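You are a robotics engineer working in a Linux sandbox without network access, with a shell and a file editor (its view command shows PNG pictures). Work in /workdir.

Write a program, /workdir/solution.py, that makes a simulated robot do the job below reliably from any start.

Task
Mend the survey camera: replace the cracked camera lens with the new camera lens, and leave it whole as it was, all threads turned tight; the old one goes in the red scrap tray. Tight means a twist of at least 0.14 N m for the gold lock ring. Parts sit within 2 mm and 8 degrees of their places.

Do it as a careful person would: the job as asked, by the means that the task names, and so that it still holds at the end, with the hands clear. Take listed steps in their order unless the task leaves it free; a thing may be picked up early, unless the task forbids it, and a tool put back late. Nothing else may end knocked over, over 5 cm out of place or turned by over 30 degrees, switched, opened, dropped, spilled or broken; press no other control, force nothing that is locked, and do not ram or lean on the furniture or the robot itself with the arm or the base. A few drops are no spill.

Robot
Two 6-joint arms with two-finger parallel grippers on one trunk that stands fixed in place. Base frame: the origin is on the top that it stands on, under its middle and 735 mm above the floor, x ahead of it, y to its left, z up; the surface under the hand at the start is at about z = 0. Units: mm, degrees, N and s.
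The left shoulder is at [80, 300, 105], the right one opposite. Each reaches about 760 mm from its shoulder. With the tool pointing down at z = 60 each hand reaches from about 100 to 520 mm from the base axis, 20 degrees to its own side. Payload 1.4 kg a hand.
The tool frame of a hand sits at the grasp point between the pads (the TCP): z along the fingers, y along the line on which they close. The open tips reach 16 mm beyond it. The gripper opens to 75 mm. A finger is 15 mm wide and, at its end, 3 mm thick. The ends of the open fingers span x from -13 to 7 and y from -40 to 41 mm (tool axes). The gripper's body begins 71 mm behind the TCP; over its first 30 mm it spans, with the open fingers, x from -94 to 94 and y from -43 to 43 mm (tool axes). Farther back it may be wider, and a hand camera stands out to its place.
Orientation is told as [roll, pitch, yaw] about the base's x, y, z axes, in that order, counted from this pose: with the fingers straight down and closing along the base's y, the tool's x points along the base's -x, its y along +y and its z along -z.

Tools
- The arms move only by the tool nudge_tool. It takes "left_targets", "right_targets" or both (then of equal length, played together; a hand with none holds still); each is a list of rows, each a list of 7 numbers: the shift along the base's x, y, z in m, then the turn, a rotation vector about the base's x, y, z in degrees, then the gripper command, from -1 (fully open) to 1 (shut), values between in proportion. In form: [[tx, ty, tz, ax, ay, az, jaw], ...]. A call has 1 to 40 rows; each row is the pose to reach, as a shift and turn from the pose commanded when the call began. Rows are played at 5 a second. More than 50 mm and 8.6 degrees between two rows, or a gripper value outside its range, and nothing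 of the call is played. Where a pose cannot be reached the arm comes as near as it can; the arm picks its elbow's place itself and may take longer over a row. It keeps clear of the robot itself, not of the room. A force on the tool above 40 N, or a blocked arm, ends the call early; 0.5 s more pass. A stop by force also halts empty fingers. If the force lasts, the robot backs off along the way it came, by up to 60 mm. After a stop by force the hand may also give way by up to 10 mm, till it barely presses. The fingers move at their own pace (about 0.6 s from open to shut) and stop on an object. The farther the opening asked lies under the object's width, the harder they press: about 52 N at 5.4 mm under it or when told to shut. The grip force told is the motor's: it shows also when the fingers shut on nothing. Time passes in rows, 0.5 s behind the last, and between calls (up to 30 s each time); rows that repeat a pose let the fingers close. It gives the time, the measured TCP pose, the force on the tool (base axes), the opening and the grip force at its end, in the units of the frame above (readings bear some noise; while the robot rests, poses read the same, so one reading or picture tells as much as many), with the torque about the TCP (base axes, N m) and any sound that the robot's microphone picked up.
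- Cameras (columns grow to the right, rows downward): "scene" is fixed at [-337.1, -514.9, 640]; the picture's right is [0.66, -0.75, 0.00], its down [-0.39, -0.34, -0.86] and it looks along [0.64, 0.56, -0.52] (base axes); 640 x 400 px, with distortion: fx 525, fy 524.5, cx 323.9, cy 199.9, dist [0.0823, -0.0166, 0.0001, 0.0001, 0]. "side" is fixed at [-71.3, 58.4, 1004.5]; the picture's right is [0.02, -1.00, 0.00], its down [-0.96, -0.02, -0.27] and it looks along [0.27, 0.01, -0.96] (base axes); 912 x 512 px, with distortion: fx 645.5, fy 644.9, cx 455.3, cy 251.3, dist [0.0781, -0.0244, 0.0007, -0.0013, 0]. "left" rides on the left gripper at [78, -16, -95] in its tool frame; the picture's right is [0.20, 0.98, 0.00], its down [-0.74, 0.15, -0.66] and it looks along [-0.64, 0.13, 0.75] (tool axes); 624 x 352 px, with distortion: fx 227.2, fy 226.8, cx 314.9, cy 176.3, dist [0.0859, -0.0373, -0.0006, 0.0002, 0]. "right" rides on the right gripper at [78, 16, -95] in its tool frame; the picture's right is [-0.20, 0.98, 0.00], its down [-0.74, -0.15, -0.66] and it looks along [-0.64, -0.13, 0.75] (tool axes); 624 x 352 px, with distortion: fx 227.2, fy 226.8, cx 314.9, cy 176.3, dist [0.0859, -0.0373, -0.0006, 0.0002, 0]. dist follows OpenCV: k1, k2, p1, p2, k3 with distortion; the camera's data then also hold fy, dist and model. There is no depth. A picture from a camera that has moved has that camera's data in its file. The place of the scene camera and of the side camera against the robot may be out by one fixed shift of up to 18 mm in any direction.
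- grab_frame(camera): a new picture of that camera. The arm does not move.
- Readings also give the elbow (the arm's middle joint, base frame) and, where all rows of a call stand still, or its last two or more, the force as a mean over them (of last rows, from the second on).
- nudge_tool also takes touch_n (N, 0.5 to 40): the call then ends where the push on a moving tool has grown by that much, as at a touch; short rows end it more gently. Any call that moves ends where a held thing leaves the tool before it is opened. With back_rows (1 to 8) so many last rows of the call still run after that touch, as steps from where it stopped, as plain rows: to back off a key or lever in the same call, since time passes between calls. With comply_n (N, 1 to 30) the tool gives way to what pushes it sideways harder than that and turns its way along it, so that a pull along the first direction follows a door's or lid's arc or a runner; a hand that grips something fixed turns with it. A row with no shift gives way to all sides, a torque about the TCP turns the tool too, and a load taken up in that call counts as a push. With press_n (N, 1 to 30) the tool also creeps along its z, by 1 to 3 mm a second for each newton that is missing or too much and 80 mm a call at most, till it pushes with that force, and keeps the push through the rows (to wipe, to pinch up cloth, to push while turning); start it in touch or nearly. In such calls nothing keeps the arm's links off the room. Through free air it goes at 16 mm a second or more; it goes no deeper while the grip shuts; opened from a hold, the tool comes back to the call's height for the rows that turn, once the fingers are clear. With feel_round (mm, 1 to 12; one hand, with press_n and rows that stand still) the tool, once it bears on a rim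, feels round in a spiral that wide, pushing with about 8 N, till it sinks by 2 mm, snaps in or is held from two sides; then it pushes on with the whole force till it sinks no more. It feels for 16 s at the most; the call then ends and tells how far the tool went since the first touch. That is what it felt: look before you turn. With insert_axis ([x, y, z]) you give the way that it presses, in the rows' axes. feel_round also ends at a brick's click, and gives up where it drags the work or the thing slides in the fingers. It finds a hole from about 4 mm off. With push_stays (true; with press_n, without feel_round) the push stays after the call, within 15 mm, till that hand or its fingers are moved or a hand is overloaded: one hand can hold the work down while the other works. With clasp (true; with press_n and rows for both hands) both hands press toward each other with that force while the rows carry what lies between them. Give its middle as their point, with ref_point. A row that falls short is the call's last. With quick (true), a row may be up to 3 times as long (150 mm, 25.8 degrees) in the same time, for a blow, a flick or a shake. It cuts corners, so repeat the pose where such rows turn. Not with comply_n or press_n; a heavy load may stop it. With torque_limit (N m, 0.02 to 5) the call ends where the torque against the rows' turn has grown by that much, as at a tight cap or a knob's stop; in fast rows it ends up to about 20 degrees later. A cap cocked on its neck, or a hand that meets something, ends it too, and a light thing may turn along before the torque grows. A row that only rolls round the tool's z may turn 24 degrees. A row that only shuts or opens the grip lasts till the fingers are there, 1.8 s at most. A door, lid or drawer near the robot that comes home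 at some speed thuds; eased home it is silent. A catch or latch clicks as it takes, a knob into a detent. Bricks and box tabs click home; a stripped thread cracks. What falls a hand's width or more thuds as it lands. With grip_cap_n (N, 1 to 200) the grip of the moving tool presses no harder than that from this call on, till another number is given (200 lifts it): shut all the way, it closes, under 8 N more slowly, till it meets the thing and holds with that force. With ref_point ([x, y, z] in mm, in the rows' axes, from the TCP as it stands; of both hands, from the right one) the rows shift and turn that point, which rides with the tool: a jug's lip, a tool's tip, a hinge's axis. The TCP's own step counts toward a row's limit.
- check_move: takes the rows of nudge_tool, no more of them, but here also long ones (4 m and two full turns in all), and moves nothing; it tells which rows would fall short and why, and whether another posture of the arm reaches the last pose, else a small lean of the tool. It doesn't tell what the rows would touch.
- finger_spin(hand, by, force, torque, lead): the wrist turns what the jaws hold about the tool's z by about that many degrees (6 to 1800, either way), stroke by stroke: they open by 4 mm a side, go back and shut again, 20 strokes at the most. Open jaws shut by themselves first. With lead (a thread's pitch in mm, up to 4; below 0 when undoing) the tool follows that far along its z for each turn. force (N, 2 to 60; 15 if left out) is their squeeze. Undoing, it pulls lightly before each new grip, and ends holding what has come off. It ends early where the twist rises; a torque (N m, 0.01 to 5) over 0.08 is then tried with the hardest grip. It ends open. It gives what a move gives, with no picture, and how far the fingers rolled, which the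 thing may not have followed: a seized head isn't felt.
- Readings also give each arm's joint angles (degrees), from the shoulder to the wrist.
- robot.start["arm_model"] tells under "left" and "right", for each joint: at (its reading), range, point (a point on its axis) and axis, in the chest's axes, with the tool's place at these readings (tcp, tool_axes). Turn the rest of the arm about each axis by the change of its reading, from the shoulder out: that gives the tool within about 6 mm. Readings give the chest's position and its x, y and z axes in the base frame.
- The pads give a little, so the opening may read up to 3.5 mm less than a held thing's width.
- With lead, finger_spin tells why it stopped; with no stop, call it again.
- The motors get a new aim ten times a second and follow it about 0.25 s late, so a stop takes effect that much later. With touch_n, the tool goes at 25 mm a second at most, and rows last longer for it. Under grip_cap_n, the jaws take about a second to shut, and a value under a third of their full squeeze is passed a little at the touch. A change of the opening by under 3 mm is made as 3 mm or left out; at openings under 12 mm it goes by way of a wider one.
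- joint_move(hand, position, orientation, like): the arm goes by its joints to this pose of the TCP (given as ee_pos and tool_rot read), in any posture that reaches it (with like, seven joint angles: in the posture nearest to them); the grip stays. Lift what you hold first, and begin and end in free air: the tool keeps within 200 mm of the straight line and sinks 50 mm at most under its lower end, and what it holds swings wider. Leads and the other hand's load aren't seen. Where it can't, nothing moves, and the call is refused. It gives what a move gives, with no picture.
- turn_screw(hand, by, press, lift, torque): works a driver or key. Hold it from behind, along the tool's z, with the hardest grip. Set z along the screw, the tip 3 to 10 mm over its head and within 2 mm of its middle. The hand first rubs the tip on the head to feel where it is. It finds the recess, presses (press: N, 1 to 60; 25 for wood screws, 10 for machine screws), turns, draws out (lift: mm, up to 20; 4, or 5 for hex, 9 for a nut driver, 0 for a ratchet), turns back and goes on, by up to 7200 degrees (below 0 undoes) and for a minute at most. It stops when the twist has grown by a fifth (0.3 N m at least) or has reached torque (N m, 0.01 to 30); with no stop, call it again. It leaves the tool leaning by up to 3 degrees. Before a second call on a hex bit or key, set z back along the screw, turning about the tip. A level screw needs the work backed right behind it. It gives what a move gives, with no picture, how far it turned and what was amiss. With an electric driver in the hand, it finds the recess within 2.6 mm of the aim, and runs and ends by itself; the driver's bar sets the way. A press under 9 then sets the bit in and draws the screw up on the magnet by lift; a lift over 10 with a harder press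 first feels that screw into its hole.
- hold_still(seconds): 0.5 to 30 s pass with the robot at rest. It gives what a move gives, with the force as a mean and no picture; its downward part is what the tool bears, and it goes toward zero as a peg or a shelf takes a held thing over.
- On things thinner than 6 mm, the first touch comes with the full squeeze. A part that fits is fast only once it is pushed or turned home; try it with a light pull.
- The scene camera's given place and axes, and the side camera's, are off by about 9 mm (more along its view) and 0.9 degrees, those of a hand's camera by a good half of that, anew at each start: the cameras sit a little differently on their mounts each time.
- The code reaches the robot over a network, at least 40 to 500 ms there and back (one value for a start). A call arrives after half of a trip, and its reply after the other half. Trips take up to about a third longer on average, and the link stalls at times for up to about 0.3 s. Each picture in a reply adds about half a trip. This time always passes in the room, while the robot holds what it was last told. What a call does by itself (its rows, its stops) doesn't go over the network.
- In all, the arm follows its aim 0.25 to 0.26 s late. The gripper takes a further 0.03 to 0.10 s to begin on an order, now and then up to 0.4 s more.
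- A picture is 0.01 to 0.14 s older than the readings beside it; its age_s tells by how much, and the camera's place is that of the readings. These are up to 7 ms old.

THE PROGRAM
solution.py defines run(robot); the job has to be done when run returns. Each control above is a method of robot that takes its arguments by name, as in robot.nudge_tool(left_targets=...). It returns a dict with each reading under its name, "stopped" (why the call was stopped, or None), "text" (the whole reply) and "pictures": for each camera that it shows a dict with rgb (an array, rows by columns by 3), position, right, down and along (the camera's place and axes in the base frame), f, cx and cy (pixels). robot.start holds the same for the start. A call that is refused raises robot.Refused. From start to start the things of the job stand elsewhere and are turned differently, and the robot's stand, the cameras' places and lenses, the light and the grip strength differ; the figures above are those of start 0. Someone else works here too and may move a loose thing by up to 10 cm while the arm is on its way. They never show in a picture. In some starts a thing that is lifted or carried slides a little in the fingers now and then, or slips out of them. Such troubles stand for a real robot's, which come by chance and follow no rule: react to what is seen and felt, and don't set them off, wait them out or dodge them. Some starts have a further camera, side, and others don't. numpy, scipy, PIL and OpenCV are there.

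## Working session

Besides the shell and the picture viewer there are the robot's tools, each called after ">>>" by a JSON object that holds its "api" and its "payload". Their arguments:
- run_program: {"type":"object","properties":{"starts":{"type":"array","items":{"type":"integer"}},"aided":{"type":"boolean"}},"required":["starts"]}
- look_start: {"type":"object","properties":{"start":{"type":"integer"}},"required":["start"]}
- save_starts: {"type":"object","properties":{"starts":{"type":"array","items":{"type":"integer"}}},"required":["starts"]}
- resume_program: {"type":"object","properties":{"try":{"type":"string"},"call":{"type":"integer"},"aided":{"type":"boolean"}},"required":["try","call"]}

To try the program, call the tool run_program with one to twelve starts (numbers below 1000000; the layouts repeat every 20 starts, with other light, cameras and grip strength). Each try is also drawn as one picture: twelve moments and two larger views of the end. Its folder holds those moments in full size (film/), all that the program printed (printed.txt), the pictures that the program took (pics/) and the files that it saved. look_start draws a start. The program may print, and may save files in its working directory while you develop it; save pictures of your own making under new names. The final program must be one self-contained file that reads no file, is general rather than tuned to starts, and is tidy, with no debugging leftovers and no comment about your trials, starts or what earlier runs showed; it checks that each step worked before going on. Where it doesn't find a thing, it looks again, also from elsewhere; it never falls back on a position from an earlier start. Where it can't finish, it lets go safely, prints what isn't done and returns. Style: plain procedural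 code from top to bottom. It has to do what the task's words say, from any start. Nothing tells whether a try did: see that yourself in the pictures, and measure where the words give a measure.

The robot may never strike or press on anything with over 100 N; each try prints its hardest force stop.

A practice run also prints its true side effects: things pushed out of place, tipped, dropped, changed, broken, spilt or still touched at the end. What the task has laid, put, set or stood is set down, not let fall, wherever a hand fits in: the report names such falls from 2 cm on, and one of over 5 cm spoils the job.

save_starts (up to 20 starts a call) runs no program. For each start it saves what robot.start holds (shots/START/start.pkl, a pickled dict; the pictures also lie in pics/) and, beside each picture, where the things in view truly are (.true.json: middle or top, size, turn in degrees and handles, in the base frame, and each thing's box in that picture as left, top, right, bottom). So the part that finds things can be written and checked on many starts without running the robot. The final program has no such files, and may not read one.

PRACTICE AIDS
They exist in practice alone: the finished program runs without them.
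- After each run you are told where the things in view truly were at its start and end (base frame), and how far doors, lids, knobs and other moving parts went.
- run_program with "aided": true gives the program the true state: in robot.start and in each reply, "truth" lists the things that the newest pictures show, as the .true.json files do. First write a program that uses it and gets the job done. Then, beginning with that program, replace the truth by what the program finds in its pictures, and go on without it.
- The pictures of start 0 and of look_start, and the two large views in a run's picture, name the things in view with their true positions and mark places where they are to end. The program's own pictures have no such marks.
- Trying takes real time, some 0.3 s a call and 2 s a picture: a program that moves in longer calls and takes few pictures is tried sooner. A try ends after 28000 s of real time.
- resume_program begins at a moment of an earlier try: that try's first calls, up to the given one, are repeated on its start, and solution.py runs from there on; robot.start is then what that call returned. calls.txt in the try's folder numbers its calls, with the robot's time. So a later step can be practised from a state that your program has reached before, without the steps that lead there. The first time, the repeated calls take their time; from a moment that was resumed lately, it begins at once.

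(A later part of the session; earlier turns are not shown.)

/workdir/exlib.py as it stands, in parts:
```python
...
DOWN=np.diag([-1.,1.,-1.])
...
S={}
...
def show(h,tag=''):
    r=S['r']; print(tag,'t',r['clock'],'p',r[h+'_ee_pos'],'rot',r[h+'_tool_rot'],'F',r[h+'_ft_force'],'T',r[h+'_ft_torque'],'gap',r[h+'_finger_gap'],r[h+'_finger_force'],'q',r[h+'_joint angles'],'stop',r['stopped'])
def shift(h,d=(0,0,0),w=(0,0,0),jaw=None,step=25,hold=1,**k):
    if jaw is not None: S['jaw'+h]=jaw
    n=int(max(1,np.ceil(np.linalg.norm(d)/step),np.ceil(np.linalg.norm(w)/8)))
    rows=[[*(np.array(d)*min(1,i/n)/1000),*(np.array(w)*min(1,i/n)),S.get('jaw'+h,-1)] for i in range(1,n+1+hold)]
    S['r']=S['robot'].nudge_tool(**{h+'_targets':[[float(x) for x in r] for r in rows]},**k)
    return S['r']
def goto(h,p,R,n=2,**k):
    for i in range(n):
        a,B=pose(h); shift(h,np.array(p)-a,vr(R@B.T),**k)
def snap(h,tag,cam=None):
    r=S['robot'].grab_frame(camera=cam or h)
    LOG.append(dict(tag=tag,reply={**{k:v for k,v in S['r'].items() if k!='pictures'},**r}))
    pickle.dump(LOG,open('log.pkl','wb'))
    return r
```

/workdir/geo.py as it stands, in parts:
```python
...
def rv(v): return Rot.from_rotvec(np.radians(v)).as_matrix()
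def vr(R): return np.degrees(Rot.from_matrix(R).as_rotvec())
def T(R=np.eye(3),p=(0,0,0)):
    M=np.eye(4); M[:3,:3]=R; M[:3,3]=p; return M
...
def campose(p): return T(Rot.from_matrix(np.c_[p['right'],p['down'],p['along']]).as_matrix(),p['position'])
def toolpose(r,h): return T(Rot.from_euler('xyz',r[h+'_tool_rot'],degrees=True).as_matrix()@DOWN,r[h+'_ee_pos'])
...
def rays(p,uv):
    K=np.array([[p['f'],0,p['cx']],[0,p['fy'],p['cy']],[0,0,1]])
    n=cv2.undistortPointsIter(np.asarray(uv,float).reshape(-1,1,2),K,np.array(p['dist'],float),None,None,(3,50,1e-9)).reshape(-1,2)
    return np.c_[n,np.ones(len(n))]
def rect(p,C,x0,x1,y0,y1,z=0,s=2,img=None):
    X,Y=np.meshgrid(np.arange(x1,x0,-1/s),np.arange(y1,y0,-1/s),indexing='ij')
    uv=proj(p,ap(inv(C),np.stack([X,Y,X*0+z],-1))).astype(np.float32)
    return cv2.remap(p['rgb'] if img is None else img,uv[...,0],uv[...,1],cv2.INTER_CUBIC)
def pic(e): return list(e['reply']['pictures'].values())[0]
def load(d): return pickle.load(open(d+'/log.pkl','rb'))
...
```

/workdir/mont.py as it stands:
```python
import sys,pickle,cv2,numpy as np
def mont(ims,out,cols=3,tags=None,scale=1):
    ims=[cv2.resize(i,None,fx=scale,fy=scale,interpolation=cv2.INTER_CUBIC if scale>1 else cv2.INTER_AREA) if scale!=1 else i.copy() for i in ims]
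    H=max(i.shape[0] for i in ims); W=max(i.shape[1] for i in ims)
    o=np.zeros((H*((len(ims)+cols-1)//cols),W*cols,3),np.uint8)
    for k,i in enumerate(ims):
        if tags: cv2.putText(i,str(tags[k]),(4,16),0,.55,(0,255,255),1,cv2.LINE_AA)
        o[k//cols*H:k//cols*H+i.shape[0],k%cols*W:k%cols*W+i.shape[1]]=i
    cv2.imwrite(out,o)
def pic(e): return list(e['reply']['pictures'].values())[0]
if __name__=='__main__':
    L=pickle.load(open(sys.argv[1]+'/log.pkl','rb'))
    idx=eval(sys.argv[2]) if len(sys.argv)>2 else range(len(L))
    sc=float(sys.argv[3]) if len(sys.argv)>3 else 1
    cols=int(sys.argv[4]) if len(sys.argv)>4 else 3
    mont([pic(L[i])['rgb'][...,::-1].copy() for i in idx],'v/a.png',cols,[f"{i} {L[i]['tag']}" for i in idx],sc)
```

View /workdir/v/a.png

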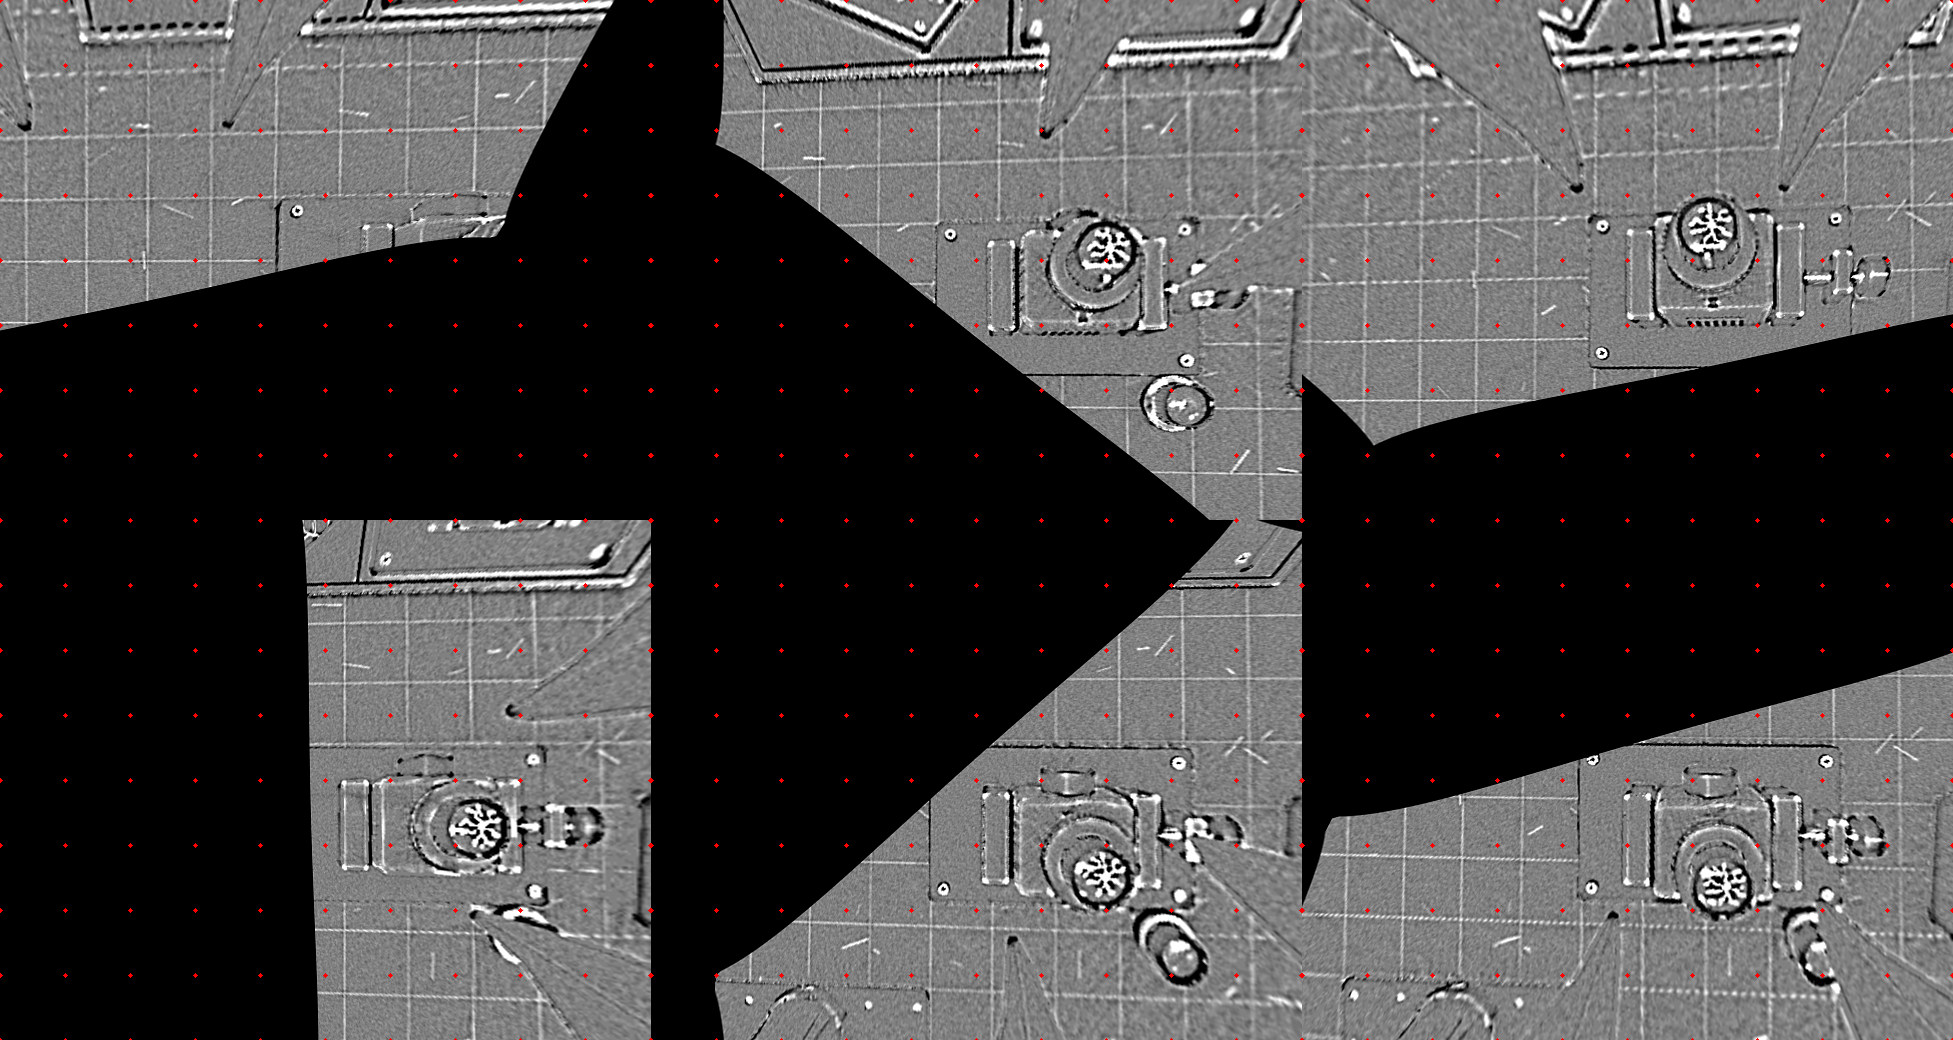

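```bash
cd /workdir; cat > grid.py <<'EOF'
from geo import *
from scipy.optimize import least_squares, minimize
def matmask(p):
    s=cv2.GaussianBlur(p['rgb'],(0,0),1.0).astype(np.float32)
    r,g,b=s[...,0],s[...,1],s[...,2]
    return ((g-r)>0.17*g)&(g>45)&((b-r)>0.08*g)&(b<1.35*g)
def ridges(p,n=5000):
    g=np.log(p['rgb'].astype(np.float32)@np.float32([.5,.35,.15])+10)
    s=cv2.GaussianBlur(g,(0,0),1.1)
    d=lambda a,b:cv2.Sobel(s,cv2.CV_32F,a,b,ksize=3)
    gx,gy,xx,yy,xy=d(1,0)/8,d(0,1)/8,d(2,0)/4,d(0,2)/4,d(1,1)/4
    root=np.sqrt((xx-yy)**2/4+xy**2); lam=(xx+yy)/2-root
    th=.5*np.arctan2(2*xy,xx-yy)+np.pi/2
    nx,ny=np.cos(th),np.sin(th)
    t=-(gx*nx+gy*ny)/np.minimum(lam,-1e-9)
    st=-lam-np.abs(lam+2*root)
    ok=(cv2.erode(matmask(p).astype(np.uint8),np.ones((7,7),np.uint8),borderValue=0)>0)&(np.abs(t)<.6)&(st>0)
    v,u=np.nonzero(ok); k=np.argsort(-st[v,u])[:n]; v,u=v[k],u[k]
    N=np.c_[nx[v,u],ny[v,u]]; uv=np.c_[u,v]+N*t[v,u,None]
    return uv,N,st[v,u]
def onplane(C,D,z=0):
    W=D@C[:3,:3].T
    return C[:2,3]+W[:,:2]*((z-C[2,3])/np.minimum(W[:,2],-1e-3))[:,None]
def gridfit(p,C,pitch=50.,verbose=False):
    uv,N,st=ridges(p)
    D=rays(p,uv); Dt=rays(p,uv+np.c_[-N[:,1],N[:,0]]*.5); Dn=rays(p,uv+N*.5)
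    A=onplane(C,D); k=np.linalg.norm(A-C[:2,3],axis=1)<2.0*C[2,3]
    uv,N,st,D,Dt,Dn,A=[a[k] for a in(uv,N,st,D,Dt,Dn,A)]
    t=onplane(C,Dt)-A; ang=np.arctan2(t[:,1],t[:,0])
    ax=(np.abs(np.cos(ang))>.707).astype(int); k=np.abs(np.sin(2*ang))<.6
    uv,N,st,D,Dt,Dn,ax=[a[k] for a in(uv,N,st,D,Dt,Dn,ax)]
    w=np.minimum(st,np.percentile(st,85))**1.5; w/=w.sum(); I=np.arange(len(ax))
    def mk(x): return T(rv(x[:3])@C[:3,:3],C[:3,3]+[0,0,x[3]])
    def ph(x):
        z=w*np.exp(2j*np.pi*onplane(mk(x),D)[I,ax]/pitch); return np.array([z[ax==0].sum(),z[ax==1].sum()])
    best=None
    for x0 in [(0,0,0,0),(3,0,0,0),(-3,0,0,0),(0,3,0,0),(0,-3,0,0)]:
        x0=np.array(x0,float)
        r=minimize(lambda x:-np.abs(ph(x)).sum(),x0,method='Nelder-Mead',options=dict(initial_simplex=np.vstack([x0,x0+np.diag([1.5,1.5,1.5,8])]),xatol=.05,fatol=1e-3))
        if best is None or r.fun<best.fun: best=r
    M=mk(best.x); off=np.angle(ph(best.x))/2/np.pi*pitch
    M[:2,3]-=off
    for sc in (1.5,.7,.4):
        A=onplane(M,D)[I,ax]; line=np.round(A/pitch)*pitch; s=np.abs(onplane(M,Dn)[I,ax]-A)*2+1e-6
        f=lambda x:(onplane(T(rv(x[3:])@M[:3,:3],M[:3,3]+x[:3]),D)[I,ax]-line)/s
        k=np.abs(f(np.zeros(6)))<4*sc
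        r=least_squares(lambda x:f(x)[k],np.zeros(6),loss='cauchy',f_scale=sc)
        M=T(rv(r.x[3:])@M[:3,:3],M[:3,3]+r.x[:3])
    e=f(r.x)
    return M,dict(score=-best.fun,n=(np.abs(e)<.7).sum(),N=len(e),rms=np.median(np.abs(e[k])),uv=uv,e=e)
if __name__=='__main__':
    import sys,time
    L=load(sys.argv[1]); ph=np.array([0,0.])
    for i,e in enumerate(L):
        p=pic(e); C=campose(p); t0=time.time(); M,info=gridfit(p,C)
        print(i,e['tag'],'dpos',M[:3,3]-C[:3,3],'drot',vr(M[:3,:3]@C[:3,:3].T),'in tool',vr(toolpose(e['reply'],'left')[:3,:3].T@M[:3,:3]@C[:3,:3].T@toolpose(e['reply'],'left')[:3,:3]),{k:round(float(v),2) for k,v in info.items() if np.ndim(v)==0},round(time.time()-t0,2))
EOF
python3 grid.py runs/003_start0
```

```text
0 open dpos [ 3.39  2.2  11.18] drot [2.48 1.13 0.26] in tool [-2.49  1.11 -0.26] {'score': 0.95, 'n': 4053.0, 'N': 4436.0, 'rms': 0.17} 0.15
1 jaw-0.5 dpos [ 3.39  2.26 11.25] drot [2.48 1.12 0.3 ] in tool [-2.48  1.11 -0.3 ] {'score': 0.92, 'n': 3980.0, 'N': 4411.0, 'rms': 0.17} 0.14
2 jaw0 dpos [ 3.58  2.3  11.2 ] drot [2.48 1.15 0.26] in tool [-2.49  1.14 -0.25] {'score': 0.95, 'n': 4064.0, 'N': 4428.0, 'rms': 0.17} 0.15
3 jaw0.5 dpos [ 3.51  2.33 11.22] drot [2.48 1.14 0.25] in tool [-2.49  1.12 -0.25] {'score': 0.95, 'n': 4042.0, 'N': 4383.0, 'rms': 0.17} 0.14
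4 jaw1 dpos [ 3.58  2.19 11.32] drot [2.47 1.12 0.25] in tool [-2.47  1.1  -0.25] {'score': 0.97, 'n': 4127.0, 'N': 4386.0, 'rms': 0.17} 0.14
5 jaw-1 dpos [ 3.6   2.07 11.23] drot [2.47 1.1  0.21] in tool [-2.48  1.09 -0.21] {'score': 0.94, 'n': 3982.0, 'N': 4420.0, 'rms': 0.17} 0.14
6 yaw-50 dpos [ 8.    5.71 11.29] drot [ 2.82 -1.35  0.01] in tool [-2.85  1.29 -0.01] {'score': 0.91, 'n': 2697.0, 'N': 3320.0, 'rms': 0.21} 0.11
7 yaw0 dpos [4.25 4.96 6.42] drot [ 3.35 -0.84 -0.12] in tool [-3.35 -0.84  0.1 ] {'score': 0.95, 'n': 3464.0, 'N': 3841.0, 'rms': 0.2} 0.13
8 yaw-100 dpos [12.44  4.65 14.57] drot [ 2.77 -1.46  0.24] in tool [-0.95  2.98 -0.24] {'score': 0.81, 'n': 2528.0, 'N': 3453.0, 'rms': 0.19} 0.14
9 yaw-150 dpos [13.56  2.48 14.05] drot [ 2.57 -1.38  0.3 ] in tool [ 1.55  2.47 -0.31] {'score': 0.88, 'n': 3053.0, 'N': 3585.0, 'rms': 0.19} 0.12
10 yaw40 dpos [12.54  0.22 11.83] drot [ 2.64 -1.25  0.22] in tool [ 2.54  1.44 -0.22] {'score': 0.88, 'n': 3075.0, 'N': 3674.0, 'rms': 0.21} 0.12
11 low dpos [ 9.05  6.94 11.83] drot [ 3.05 -1.28  0.2 ] in tool [-2.95  1.5  -0.2 ] {'score': 0.91, 'n': 2523.0, 'N': 3140.0, 'rms': 0.22} 0.11
12 low2 dpos [ 8.8   6.01 11.61] drot [ 3.08 -1.2   0.1 ] in tool [-2.91  1.57 -0.12] {'score': 0.88, 'n': 2480.0, 'N': 3082.0, 'rms': 0.19} 0.1
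13 lens dpos [9.97 7.02 9.1 ] drot [ 2.81 -2.2  -0.04] in tool [-3.49  0.72  0.02] {'score': 0.87, 'n': 2210.0, 'N': 2980.0, 'rms': 0.19} 0.12
14 lens2 dpos [10.23  7.03  8.63] drot [ 2.81 -2.22  0.02] in tool [-3.52  0.69 -0.03] {'score': 0.88, 'n': 1930.0, 'N': 2730.0, 'rms': 0.19} 0.12
```

```bash
cd /workdir; cat > t1.py <<'EOF'
from grid import *
from mont import mont
L=load('runs/003_start0')
Ms={i:gridfit(pic(L[i]),campose(pic(L[i])))[0] for i in range(len(L))}
pickle.dump(Ms,open('ms003.pkl','wb'))
ims=[]
for z in (8,42,58):
  for i in (7,10,12):
    p=pic(L[i]); s=3
    im=rect(p,Ms[i],160,310,-30,200,z,s)[...,::-1].copy()
    for x in range(160,311,10):
        for y in range(-30,201,10): cv2.circle(im,(int((200-y)*s),int((310-x)*s)),2 if (x-230)%50==0 and y%50==0 else 1,(0,0,255),-1)
    ims.append(im)
mont(ims,'v/a.png',3)
EOF
python3 t1.py
```

```text
(no output)
```

View /workdir/v/a.png

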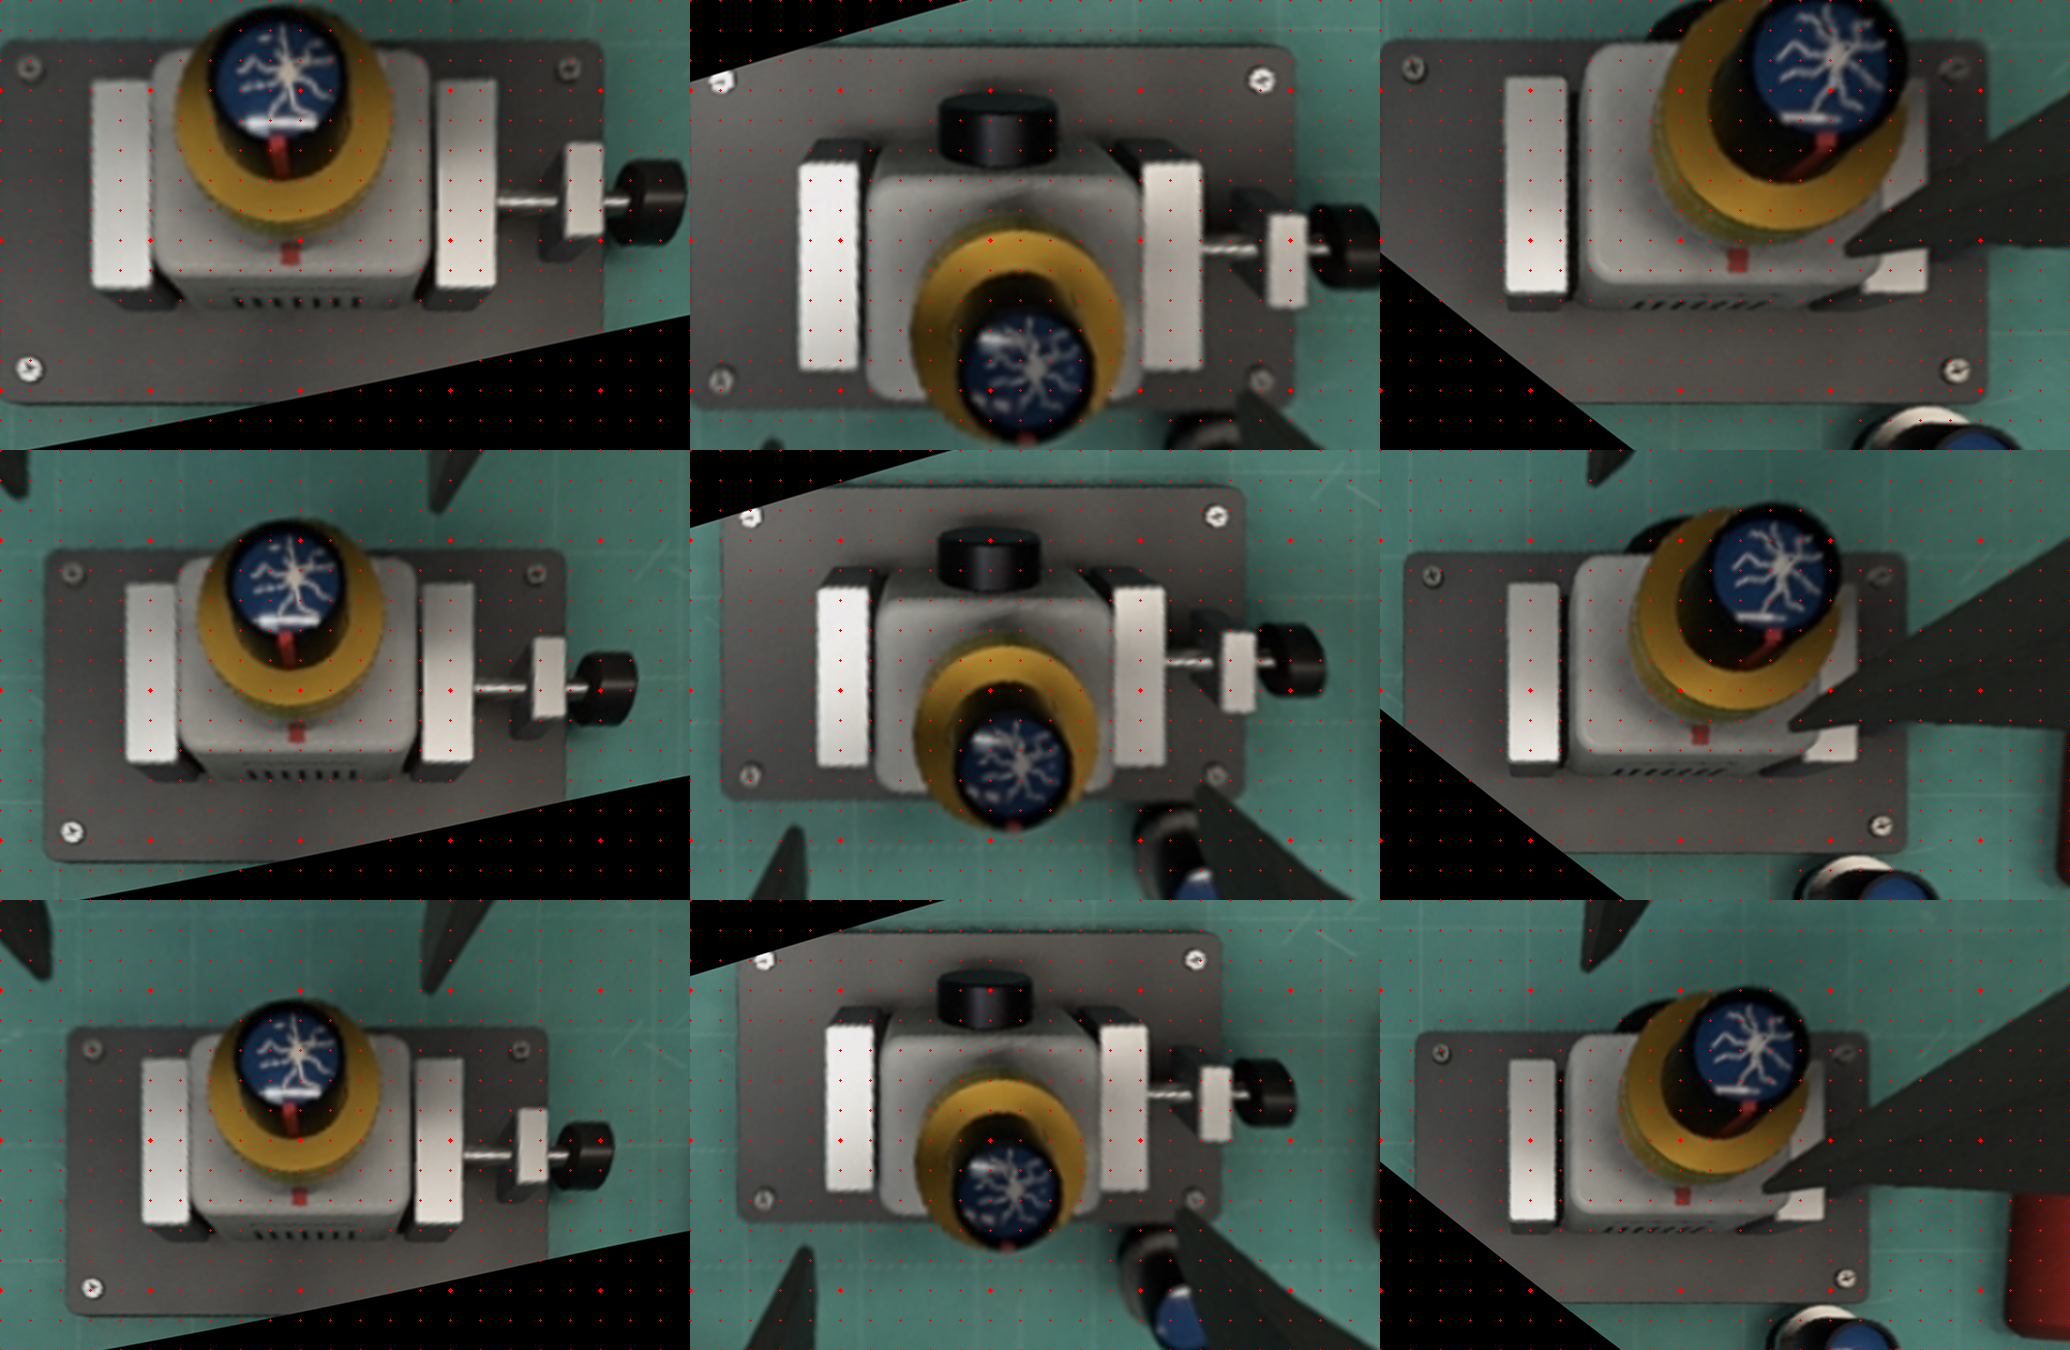

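```bash
cd /workdir; cat exlib.py > solution.py; cat >> solution.py <<'EOF'
def run(robot):
    S['robot']=robot; S['r']=robot.start
    for h,sg in (('left',1),('right',-1)):
        goto(h,(260,330*sg,140),DOWN,n=1)
        for j in (-1,-.5,0,.5,1,-1):
            shift(h,jaw=j,hold=3); snap(h,f'{h} jaw{j}')
        for yaw in (-80,-40,40,80,0):
            R=rv([0,0,yaw])@DOWN
            goto(h,np.array([304,330*sg,140])+R@[44,0,0],R,n=1); show(h); snap(h,f'{h} roll{yaw}')
    goto('left',(260,10,150),rv([0,0,0])@DOWN)
    goto('right',(260,-200,160),rv([0,0,90])@DOWN,n=1)
    goto('right',(260,-105,175),rv([0,0,90])@rv([0,-25,0])@DOWN); show('right'); show('left')
    snap('right','see'); snap('left','l')
    shift('left',jaw=1,hold=3); snap('right','seeshut')
    shift('left',jaw=-1,hold=3)
    goto('left',(260,10,150),rv([0,0,-45])@DOWN); snap('right','see45')
EOF
```

```text
(no output)
```

>>> {"api": "run_program", "payload": {"starts": [10], "aided": true}}

```text
start 10: the program ran to its end; ended at 74 s after 59 calls; force stops 0; side effects: none; picture: runs/004_start10/film.png
truly, at the start (base frame, mm): new camera lens middle [148.0, 182.0, 20.0], turned 124.0 degrees; gold lock ring middle [230.0, 0.0, 79.0], turned -90.0 degrees; cracked camera lens middle [230.0, 0.0, 83.0], turned -90.0 degrees; optic scrap top [200.0, -235.0, 4.0], turned -94.0 degrees; red motor arm middle [570.0, -320.0, 25.0], turned 170.0 degrees; red scrap tray middle [200.0, -235.0, 15.0], turned -94.0 degrees; black cell carrier middle [470.0, -520.0, 49.0], turned -100.0 degrees; leaflet middle [543.0, 70.0, 133.0], turned -92.0 degrees
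truly, at the end (base frame, mm): new camera lens middle [148.0, 182.0, 20.0], turned 124.0 degrees; gold lock ring middle [230.0, 0.0, 79.0], turned -90.0 degrees; cracked camera lens middle [230.0, 0.0, 83.0], turned -90.0 degrees; optic scrap top [200.0, -235.0, 4.0], turned -94.0 degrees; red scrap tray middle [200.0, -235.0, 15.0], turned -94.0 degrees; leaflet middle [543.0, 70.0, 133.0], turned -92.0 degrees; red motor arm middle [570.0, -320.0, 25.0], turned 170.0 degrees
 t 16.7 p [298.4, 374.5, 141.5] rot [0.5, -0.2, -79.4] F [1.4, -0.7, 0.5] T [0.0, -0.04, 0.01] gap 74.7 0.0 q [-7.3, -5.5, 0.0, 106.1, 79.0, 89.8, -86.7] stop None
 t 18.9 p [269.4, 360.3, 140.0] rot [-0.1, -0.2, -41.5] F [2.2, 0.2, 2.6] T [0.03, -0.03, -0.02] gap 74.7 0.0 q [-7.4, -6.0, 0.0, 106.8, 79.2, 89.8, -48.9] stop None
 t 22.2 p [270.4, 301.1, 140.1] rot [-0.3, 0.2, 39.8] F [3.0, 0.1, 1.2] T [-0.01, -0.01, -0.01] gap 74.7 0.1 q [-7.1, -5.6, 0.0, 106.5, 79.2, 89.7, 32.7] stop None
 t 24.6 p [294.6, 286.5, 138.5] rot [0.3, 0.4, 80.2] F [2.1, 0.8, 0.6] T [-0.01, 0.0, -0.03] gap 74.7 0.0 q [-7.2, -5.8, 0.0, 107.1, 79.1, 89.7, 73.0] stop None
 t 27.9 p [262.4, 330.3, 141.7] rot [-0.2, -0.3, 1.3] F [3.1, 0.6, 0.7] T [0.01, 0.01, 0.04] gap 74.7 0.0 q [-7.4, -5.4, 0.0, 105.9, 79.2, 89.8, -6.1] stop None
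 t 44.8 p [297.0, -287.8, 138.7] rot [-0.3, 0.3, -79.2] F [1.7, -0.8, 0.3] T [0.03, -0.03, 0.0] gap 75.0 0.0 q [-7.4, -5.0, 0.0, 106.3, 79.1, 89.8, 71.8] stop None
 t 47.0 p [271.1, -302.0, 139.1] rot [0.0, 0.3, -41.5] F [0.4, 0.5, -1.4] T [0.04, -0.02, -0.01] gap 75.0 0.1 q [-7.4, -5.5, 0.0, 106.7, 79.0, 89.8, 34.1] stop None
 t 50.3 p [268.6, -358.7, 140.3] rot [-0.4, -0.6, 40.1] F [0.0, 0.0, 0.1] T [0.01, -0.05, -0.05] gap 75.0 0.0 q [-7.3, -6.7, 0.0, 107.3, 78.6, 89.8, -47.4] stop None
 t 52.7 p [296.2, -372.4, 139.5] rot [0.1, -0.1, 80.1] F [1.8, 0.8, 0.9] T [-0.01, 0.01, -0.04] gap 75.0 0.2 q [-6.9, -5.7, 0.0, 106.7, 79.1, 89.9, -87.0] stop None
 t 56.0 p [260.2, -330.9, 140.0] rot [0.2, 0.1, 1.4] F [2.4, -0.9, 1.0] T [0.02, -0.05, 0.01] gap 75.0 0.0 q [-7.1, -5.5, 0.0, 106.5, 79.2, 89.8, -8.5] stop None
 t 66.9 p [260.2, -104.8, 175.6] rot [0.1, -25.2, 89.9] F [3.0, 1.3, 2.1] T [-0.08, 0.02, 0.0] gap 75.0 0.0 q [39.4, -6.4, 0.0, 99.1, 70.8, 70.8, -47.7] stop None
 t 66.9 p [261.1, 9.8, 150.3] rot [0.2, 0.2, 0.2] F [-1.8, 2.6, -1.1] T [-0.03, 0.0, -0.05] gap 74.7 0.0 q [49.8, 25.4, 0.0, 67.7, 87.3, 89.9, 50.0] stop None
```

```bash
cd /workdir; python3 -c "
from mont import *
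L=pickle.load(open('runs/004_start10/log.pkl','rb'))
g=lambda i:(255*(pic(L[i])['rgb'][...,::-1]/255.)**.6).astype(np.uint8)
mont([g(22)[100:352,130:500],g(24)[100:352,130:500],g(25)[100:352,130:500],g(0)[100:352,110:480]],'v/a.png',2,None,2.5)
"; cat > t2.py <<'EOF'
from grid import *
L=load('runs/004_start10')
for h,idx in (('left',range(0,11)),('right',range(11,22))):
    Ms=[];Ts=[]
    for i in idx:
        p=pic(L[i]); C=campose(p); M,info=gridfit(p,C); Tt=toolpose(L[i]['reply'],h)
        print(i,L[i]['tag'],'dpos',M[:3,3]-C[:3,3],'drot',vr(M[:3,:3]@C[:3,:3].T),{k:round(float(v),2) for k,v in info.items() if np.ndim(v)==0},six(inv(Tt)@C))
        Ms.append(M);Ts.append(Tt)
    X0=inv(Ts[0])@campose(pic(L[idx[0]]))
    def f(x):
        X=d6(x[:6])@X0; r=[]
        for M,Tt in list(zip(Ms,Ts))[5:]:
            Tt=Tt.copy(); c=Ts[0][:3,3]; W=T(p=c)@d6(x[6:])@T(p=-c)
            e=six(inv(M)@W@Tt@X); r+=list(e[:3])+list(e[3:]*4)
        return np.r_[r,x[2]*.1,x[5]*.1]
    r=least_squares(f,np.zeros(12)); print(r.x, np.sqrt(np.mean(r.fun**2)))
EOF
python3 t2.py
```

```text
0 left jaw-1 dpos [ 8.09 -4.9  -6.18] drot [ 1.41 -1.19  1.47] {'score': 0.91, 'n': 3726.0, 'N': 4165.0, 'rms': 0.17} [ 76.1  -15.33 -93.89 -34.35 -27.88  74.69]
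1 left jaw-0.5 dpos [ 8.04 -4.89 -5.96] drot [ 1.4  -1.14  1.47] {'score': 0.91, 'n': 3797.0, 'N': 4265.0, 'rms': 0.17} [ 76.37 -15.26 -93.79 -34.43 -27.93  74.67]
2 left jaw0 dpos [ 7.93 -4.73 -5.94] drot [ 1.44 -1.18  1.46] {'score': 0.9, 'n': 3806.0, 'N': 4255.0, 'rms': 0.16} [ 76.02 -15.63 -93.79 -34.36 -27.9   74.61]
3 left jaw0.5 dpos [ 7.87 -4.65 -6.02] drot [ 1.41 -1.15  1.51] {'score': 0.89, 'n': 3807.0, 'N': 4344.0, 'rms': 0.19} [ 76.12 -15.53 -93.79 -34.43 -27.93  74.66]
4 left jaw1 dpos [ 7.77 -4.76 -5.94] drot [ 1.46 -1.2   1.44] {'score': 0.95, 'n': 3932.0, 'N': 4288.0, 'rms': 0.17} [ 76.04 -15.49 -93.89 -34.34 -27.92  74.68]
5 left jaw-1 dpos [ 7.76 -4.46 -5.92] drot [ 1.45 -1.2   1.55] {'score': 0.9, 'n': 3682.0, 'N': 4134.0, 'rms': 0.17} [ 76.02 -15.53 -93.79 -34.36 -27.94  74.68]
6 left roll-80 dpos [-0.95 -8.51 -1.64] drot [ 1.06 -0.77  1.49] {'score': 0.88, 'n': 3329.0, 'N': 3782.0, 'rms': 0.22} [ 78.3  -13.77 -93.8  -34.27 -28.01  74.83]
7 left roll-40 dpos [ 4.26 -8.49 -3.58] drot [ 1.21 -1.04  1.37] {'score': 0.87, 'n': 3481.0, 'N': 4022.0, 'rms': 0.2} [ 77.1  -15.12 -93.94 -34.36 -27.83  74.47]
8 left roll40 dpos [ 9.21  1.49 -7.34] drot [ 1.69 -1.08  1.57] {'score': 0.93, 'n': 3427.0, 'N': 3986.0, 'rms': 0.19} [ 75.88 -17.59 -94.14 -34.5  -27.77  74.3 ]
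9 left roll80 dpos [ 6.63  6.34 -7.24] drot [ 1.88 -0.81  1.64] {'score': 0.89, 'n': 3419.0, 'N': 3922.0, 'rms': 0.18} [ 76.7  -18.12 -93.76 -34.44 -27.87  74.45]
10 left roll0 dpos [ 8.13 -4.22 -5.91] drot [ 1.48 -1.16  1.75] {'score': 0.91, 'n': 3702.0, 'N': 4171.0, 'rms': 0.17} [ 76.16 -14.69 -93.65 -34.38 -28.01  74.82]
[-5.63 -1.26  0.32  0.07 -0.49  0.6   4.44  1.13 -3.74  1.5  -0.71  2.24] 0.4699533870524623
11 right jaw-1 dpos [-6.6  -5.24 -0.87] drot [-2.09 -3.98  5.26] {'score': 0.91, 'n': 3745.0, 'N': 4156.0, 'rms': 0.18} [ 78.02  16.6  -92.89 -29.54 -36.17  96.78]
12 right jaw-0.5 dpos [-6.67 -5.22 -0.89] drot [-2.09 -4.02  5.24] {'score': 0.92, 'n': 3816.0, 'N': 4216.0, 'rms': 0.17} [ 78.15  16.64 -92.85 -29.58 -36.19  96.76]
13 right jaw0 dpos [-6.81 -5.29 -1.19] drot [-2.06 -4.03  5.25] {'score': 0.95, 'n': 3823.0, 'N': 4187.0, 'rms': 0.17} [ 77.92  16.58 -93.15 -29.54 -36.2   96.77]
14 right jaw0.5 dpos [-6.95 -5.33 -1.25] drot [-2.06 -4.05  5.23] {'score': 0.9, 'n': 3819.0, 'N': 4219.0, 'rms': 0.17} [ 77.89  16.62 -93.25 -29.53 -36.18  96.75]
15 right jaw1 dpos [-6.99 -5.29 -1.27] drot [-2.06 -4.05  5.32] {'score': 0.96, 'n': 3882.0, 'N': 4137.0, 'rms': 0.17} [ 77.82  16.58 -93.25 -29.52 -36.17  96.75]
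16 right jaw-1 dpos [-6.92 -5.51 -0.76] drot [-2.05 -4.03  5.12] {'score': 0.91, 'n': 3801.0, 'N': 4196.0, 'rms': 0.18} [ 77.93  16.55 -92.71 -29.56 -36.2   96.73]
17 right roll-80 dpos [-9.79  4.54  2.61] drot [-2.28 -3.41  5.13] {'score': 0.94, 'n': 3617.0, 'N': 4017.0, 'rms': 0.18} [ 78.27  16.59 -92.98 -29.4  -36.27  96.92]
18 right roll-40 dpos [-10.42  -0.5   -1.04] drot [-2.3  -3.67  5.08] {'score': 0.94, 'n': 3950.0, 'N': 4260.0, 'rms': 0.18} [ 78.61  15.4  -93.29 -29.75 -36.13  96.55]
19 right roll40 dpos [-0.31 -6.6   3.44] drot [-2.01 -3.96  5.29] {'score': 0.88, 'n': 3259.0, 'N': 3803.0, 'rms': 0.2} [ 77.93  15.72 -93.03 -29.67 -36.03  96.49]
20 right roll80 dpos [ 5.72 -3.52  8.96] drot [-1.53 -3.8   5.31] {'score': 0.88, 'n': 3225.0, 'N': 3718.0, 'rms': 0.2} [ 77.51  16.55 -93.21 -29.56 -36.25  96.72]
21 right roll0 dpos [-6.36 -5.28 -0.75] drot [-2.14 -3.96  5.41] {'score': 0.91, 'n': 3831.0, 'N': 4209.0, 'rms': 0.19} [ 77.79  16.63 -93.01 -29.49 -36.19  96.93]
[ 2.68 -0.14  0.14  0.24 -0.41 -3.7   3.79 -1.4   5.76 -1.79 -3.6   1.58] 0.4779119666448923
```

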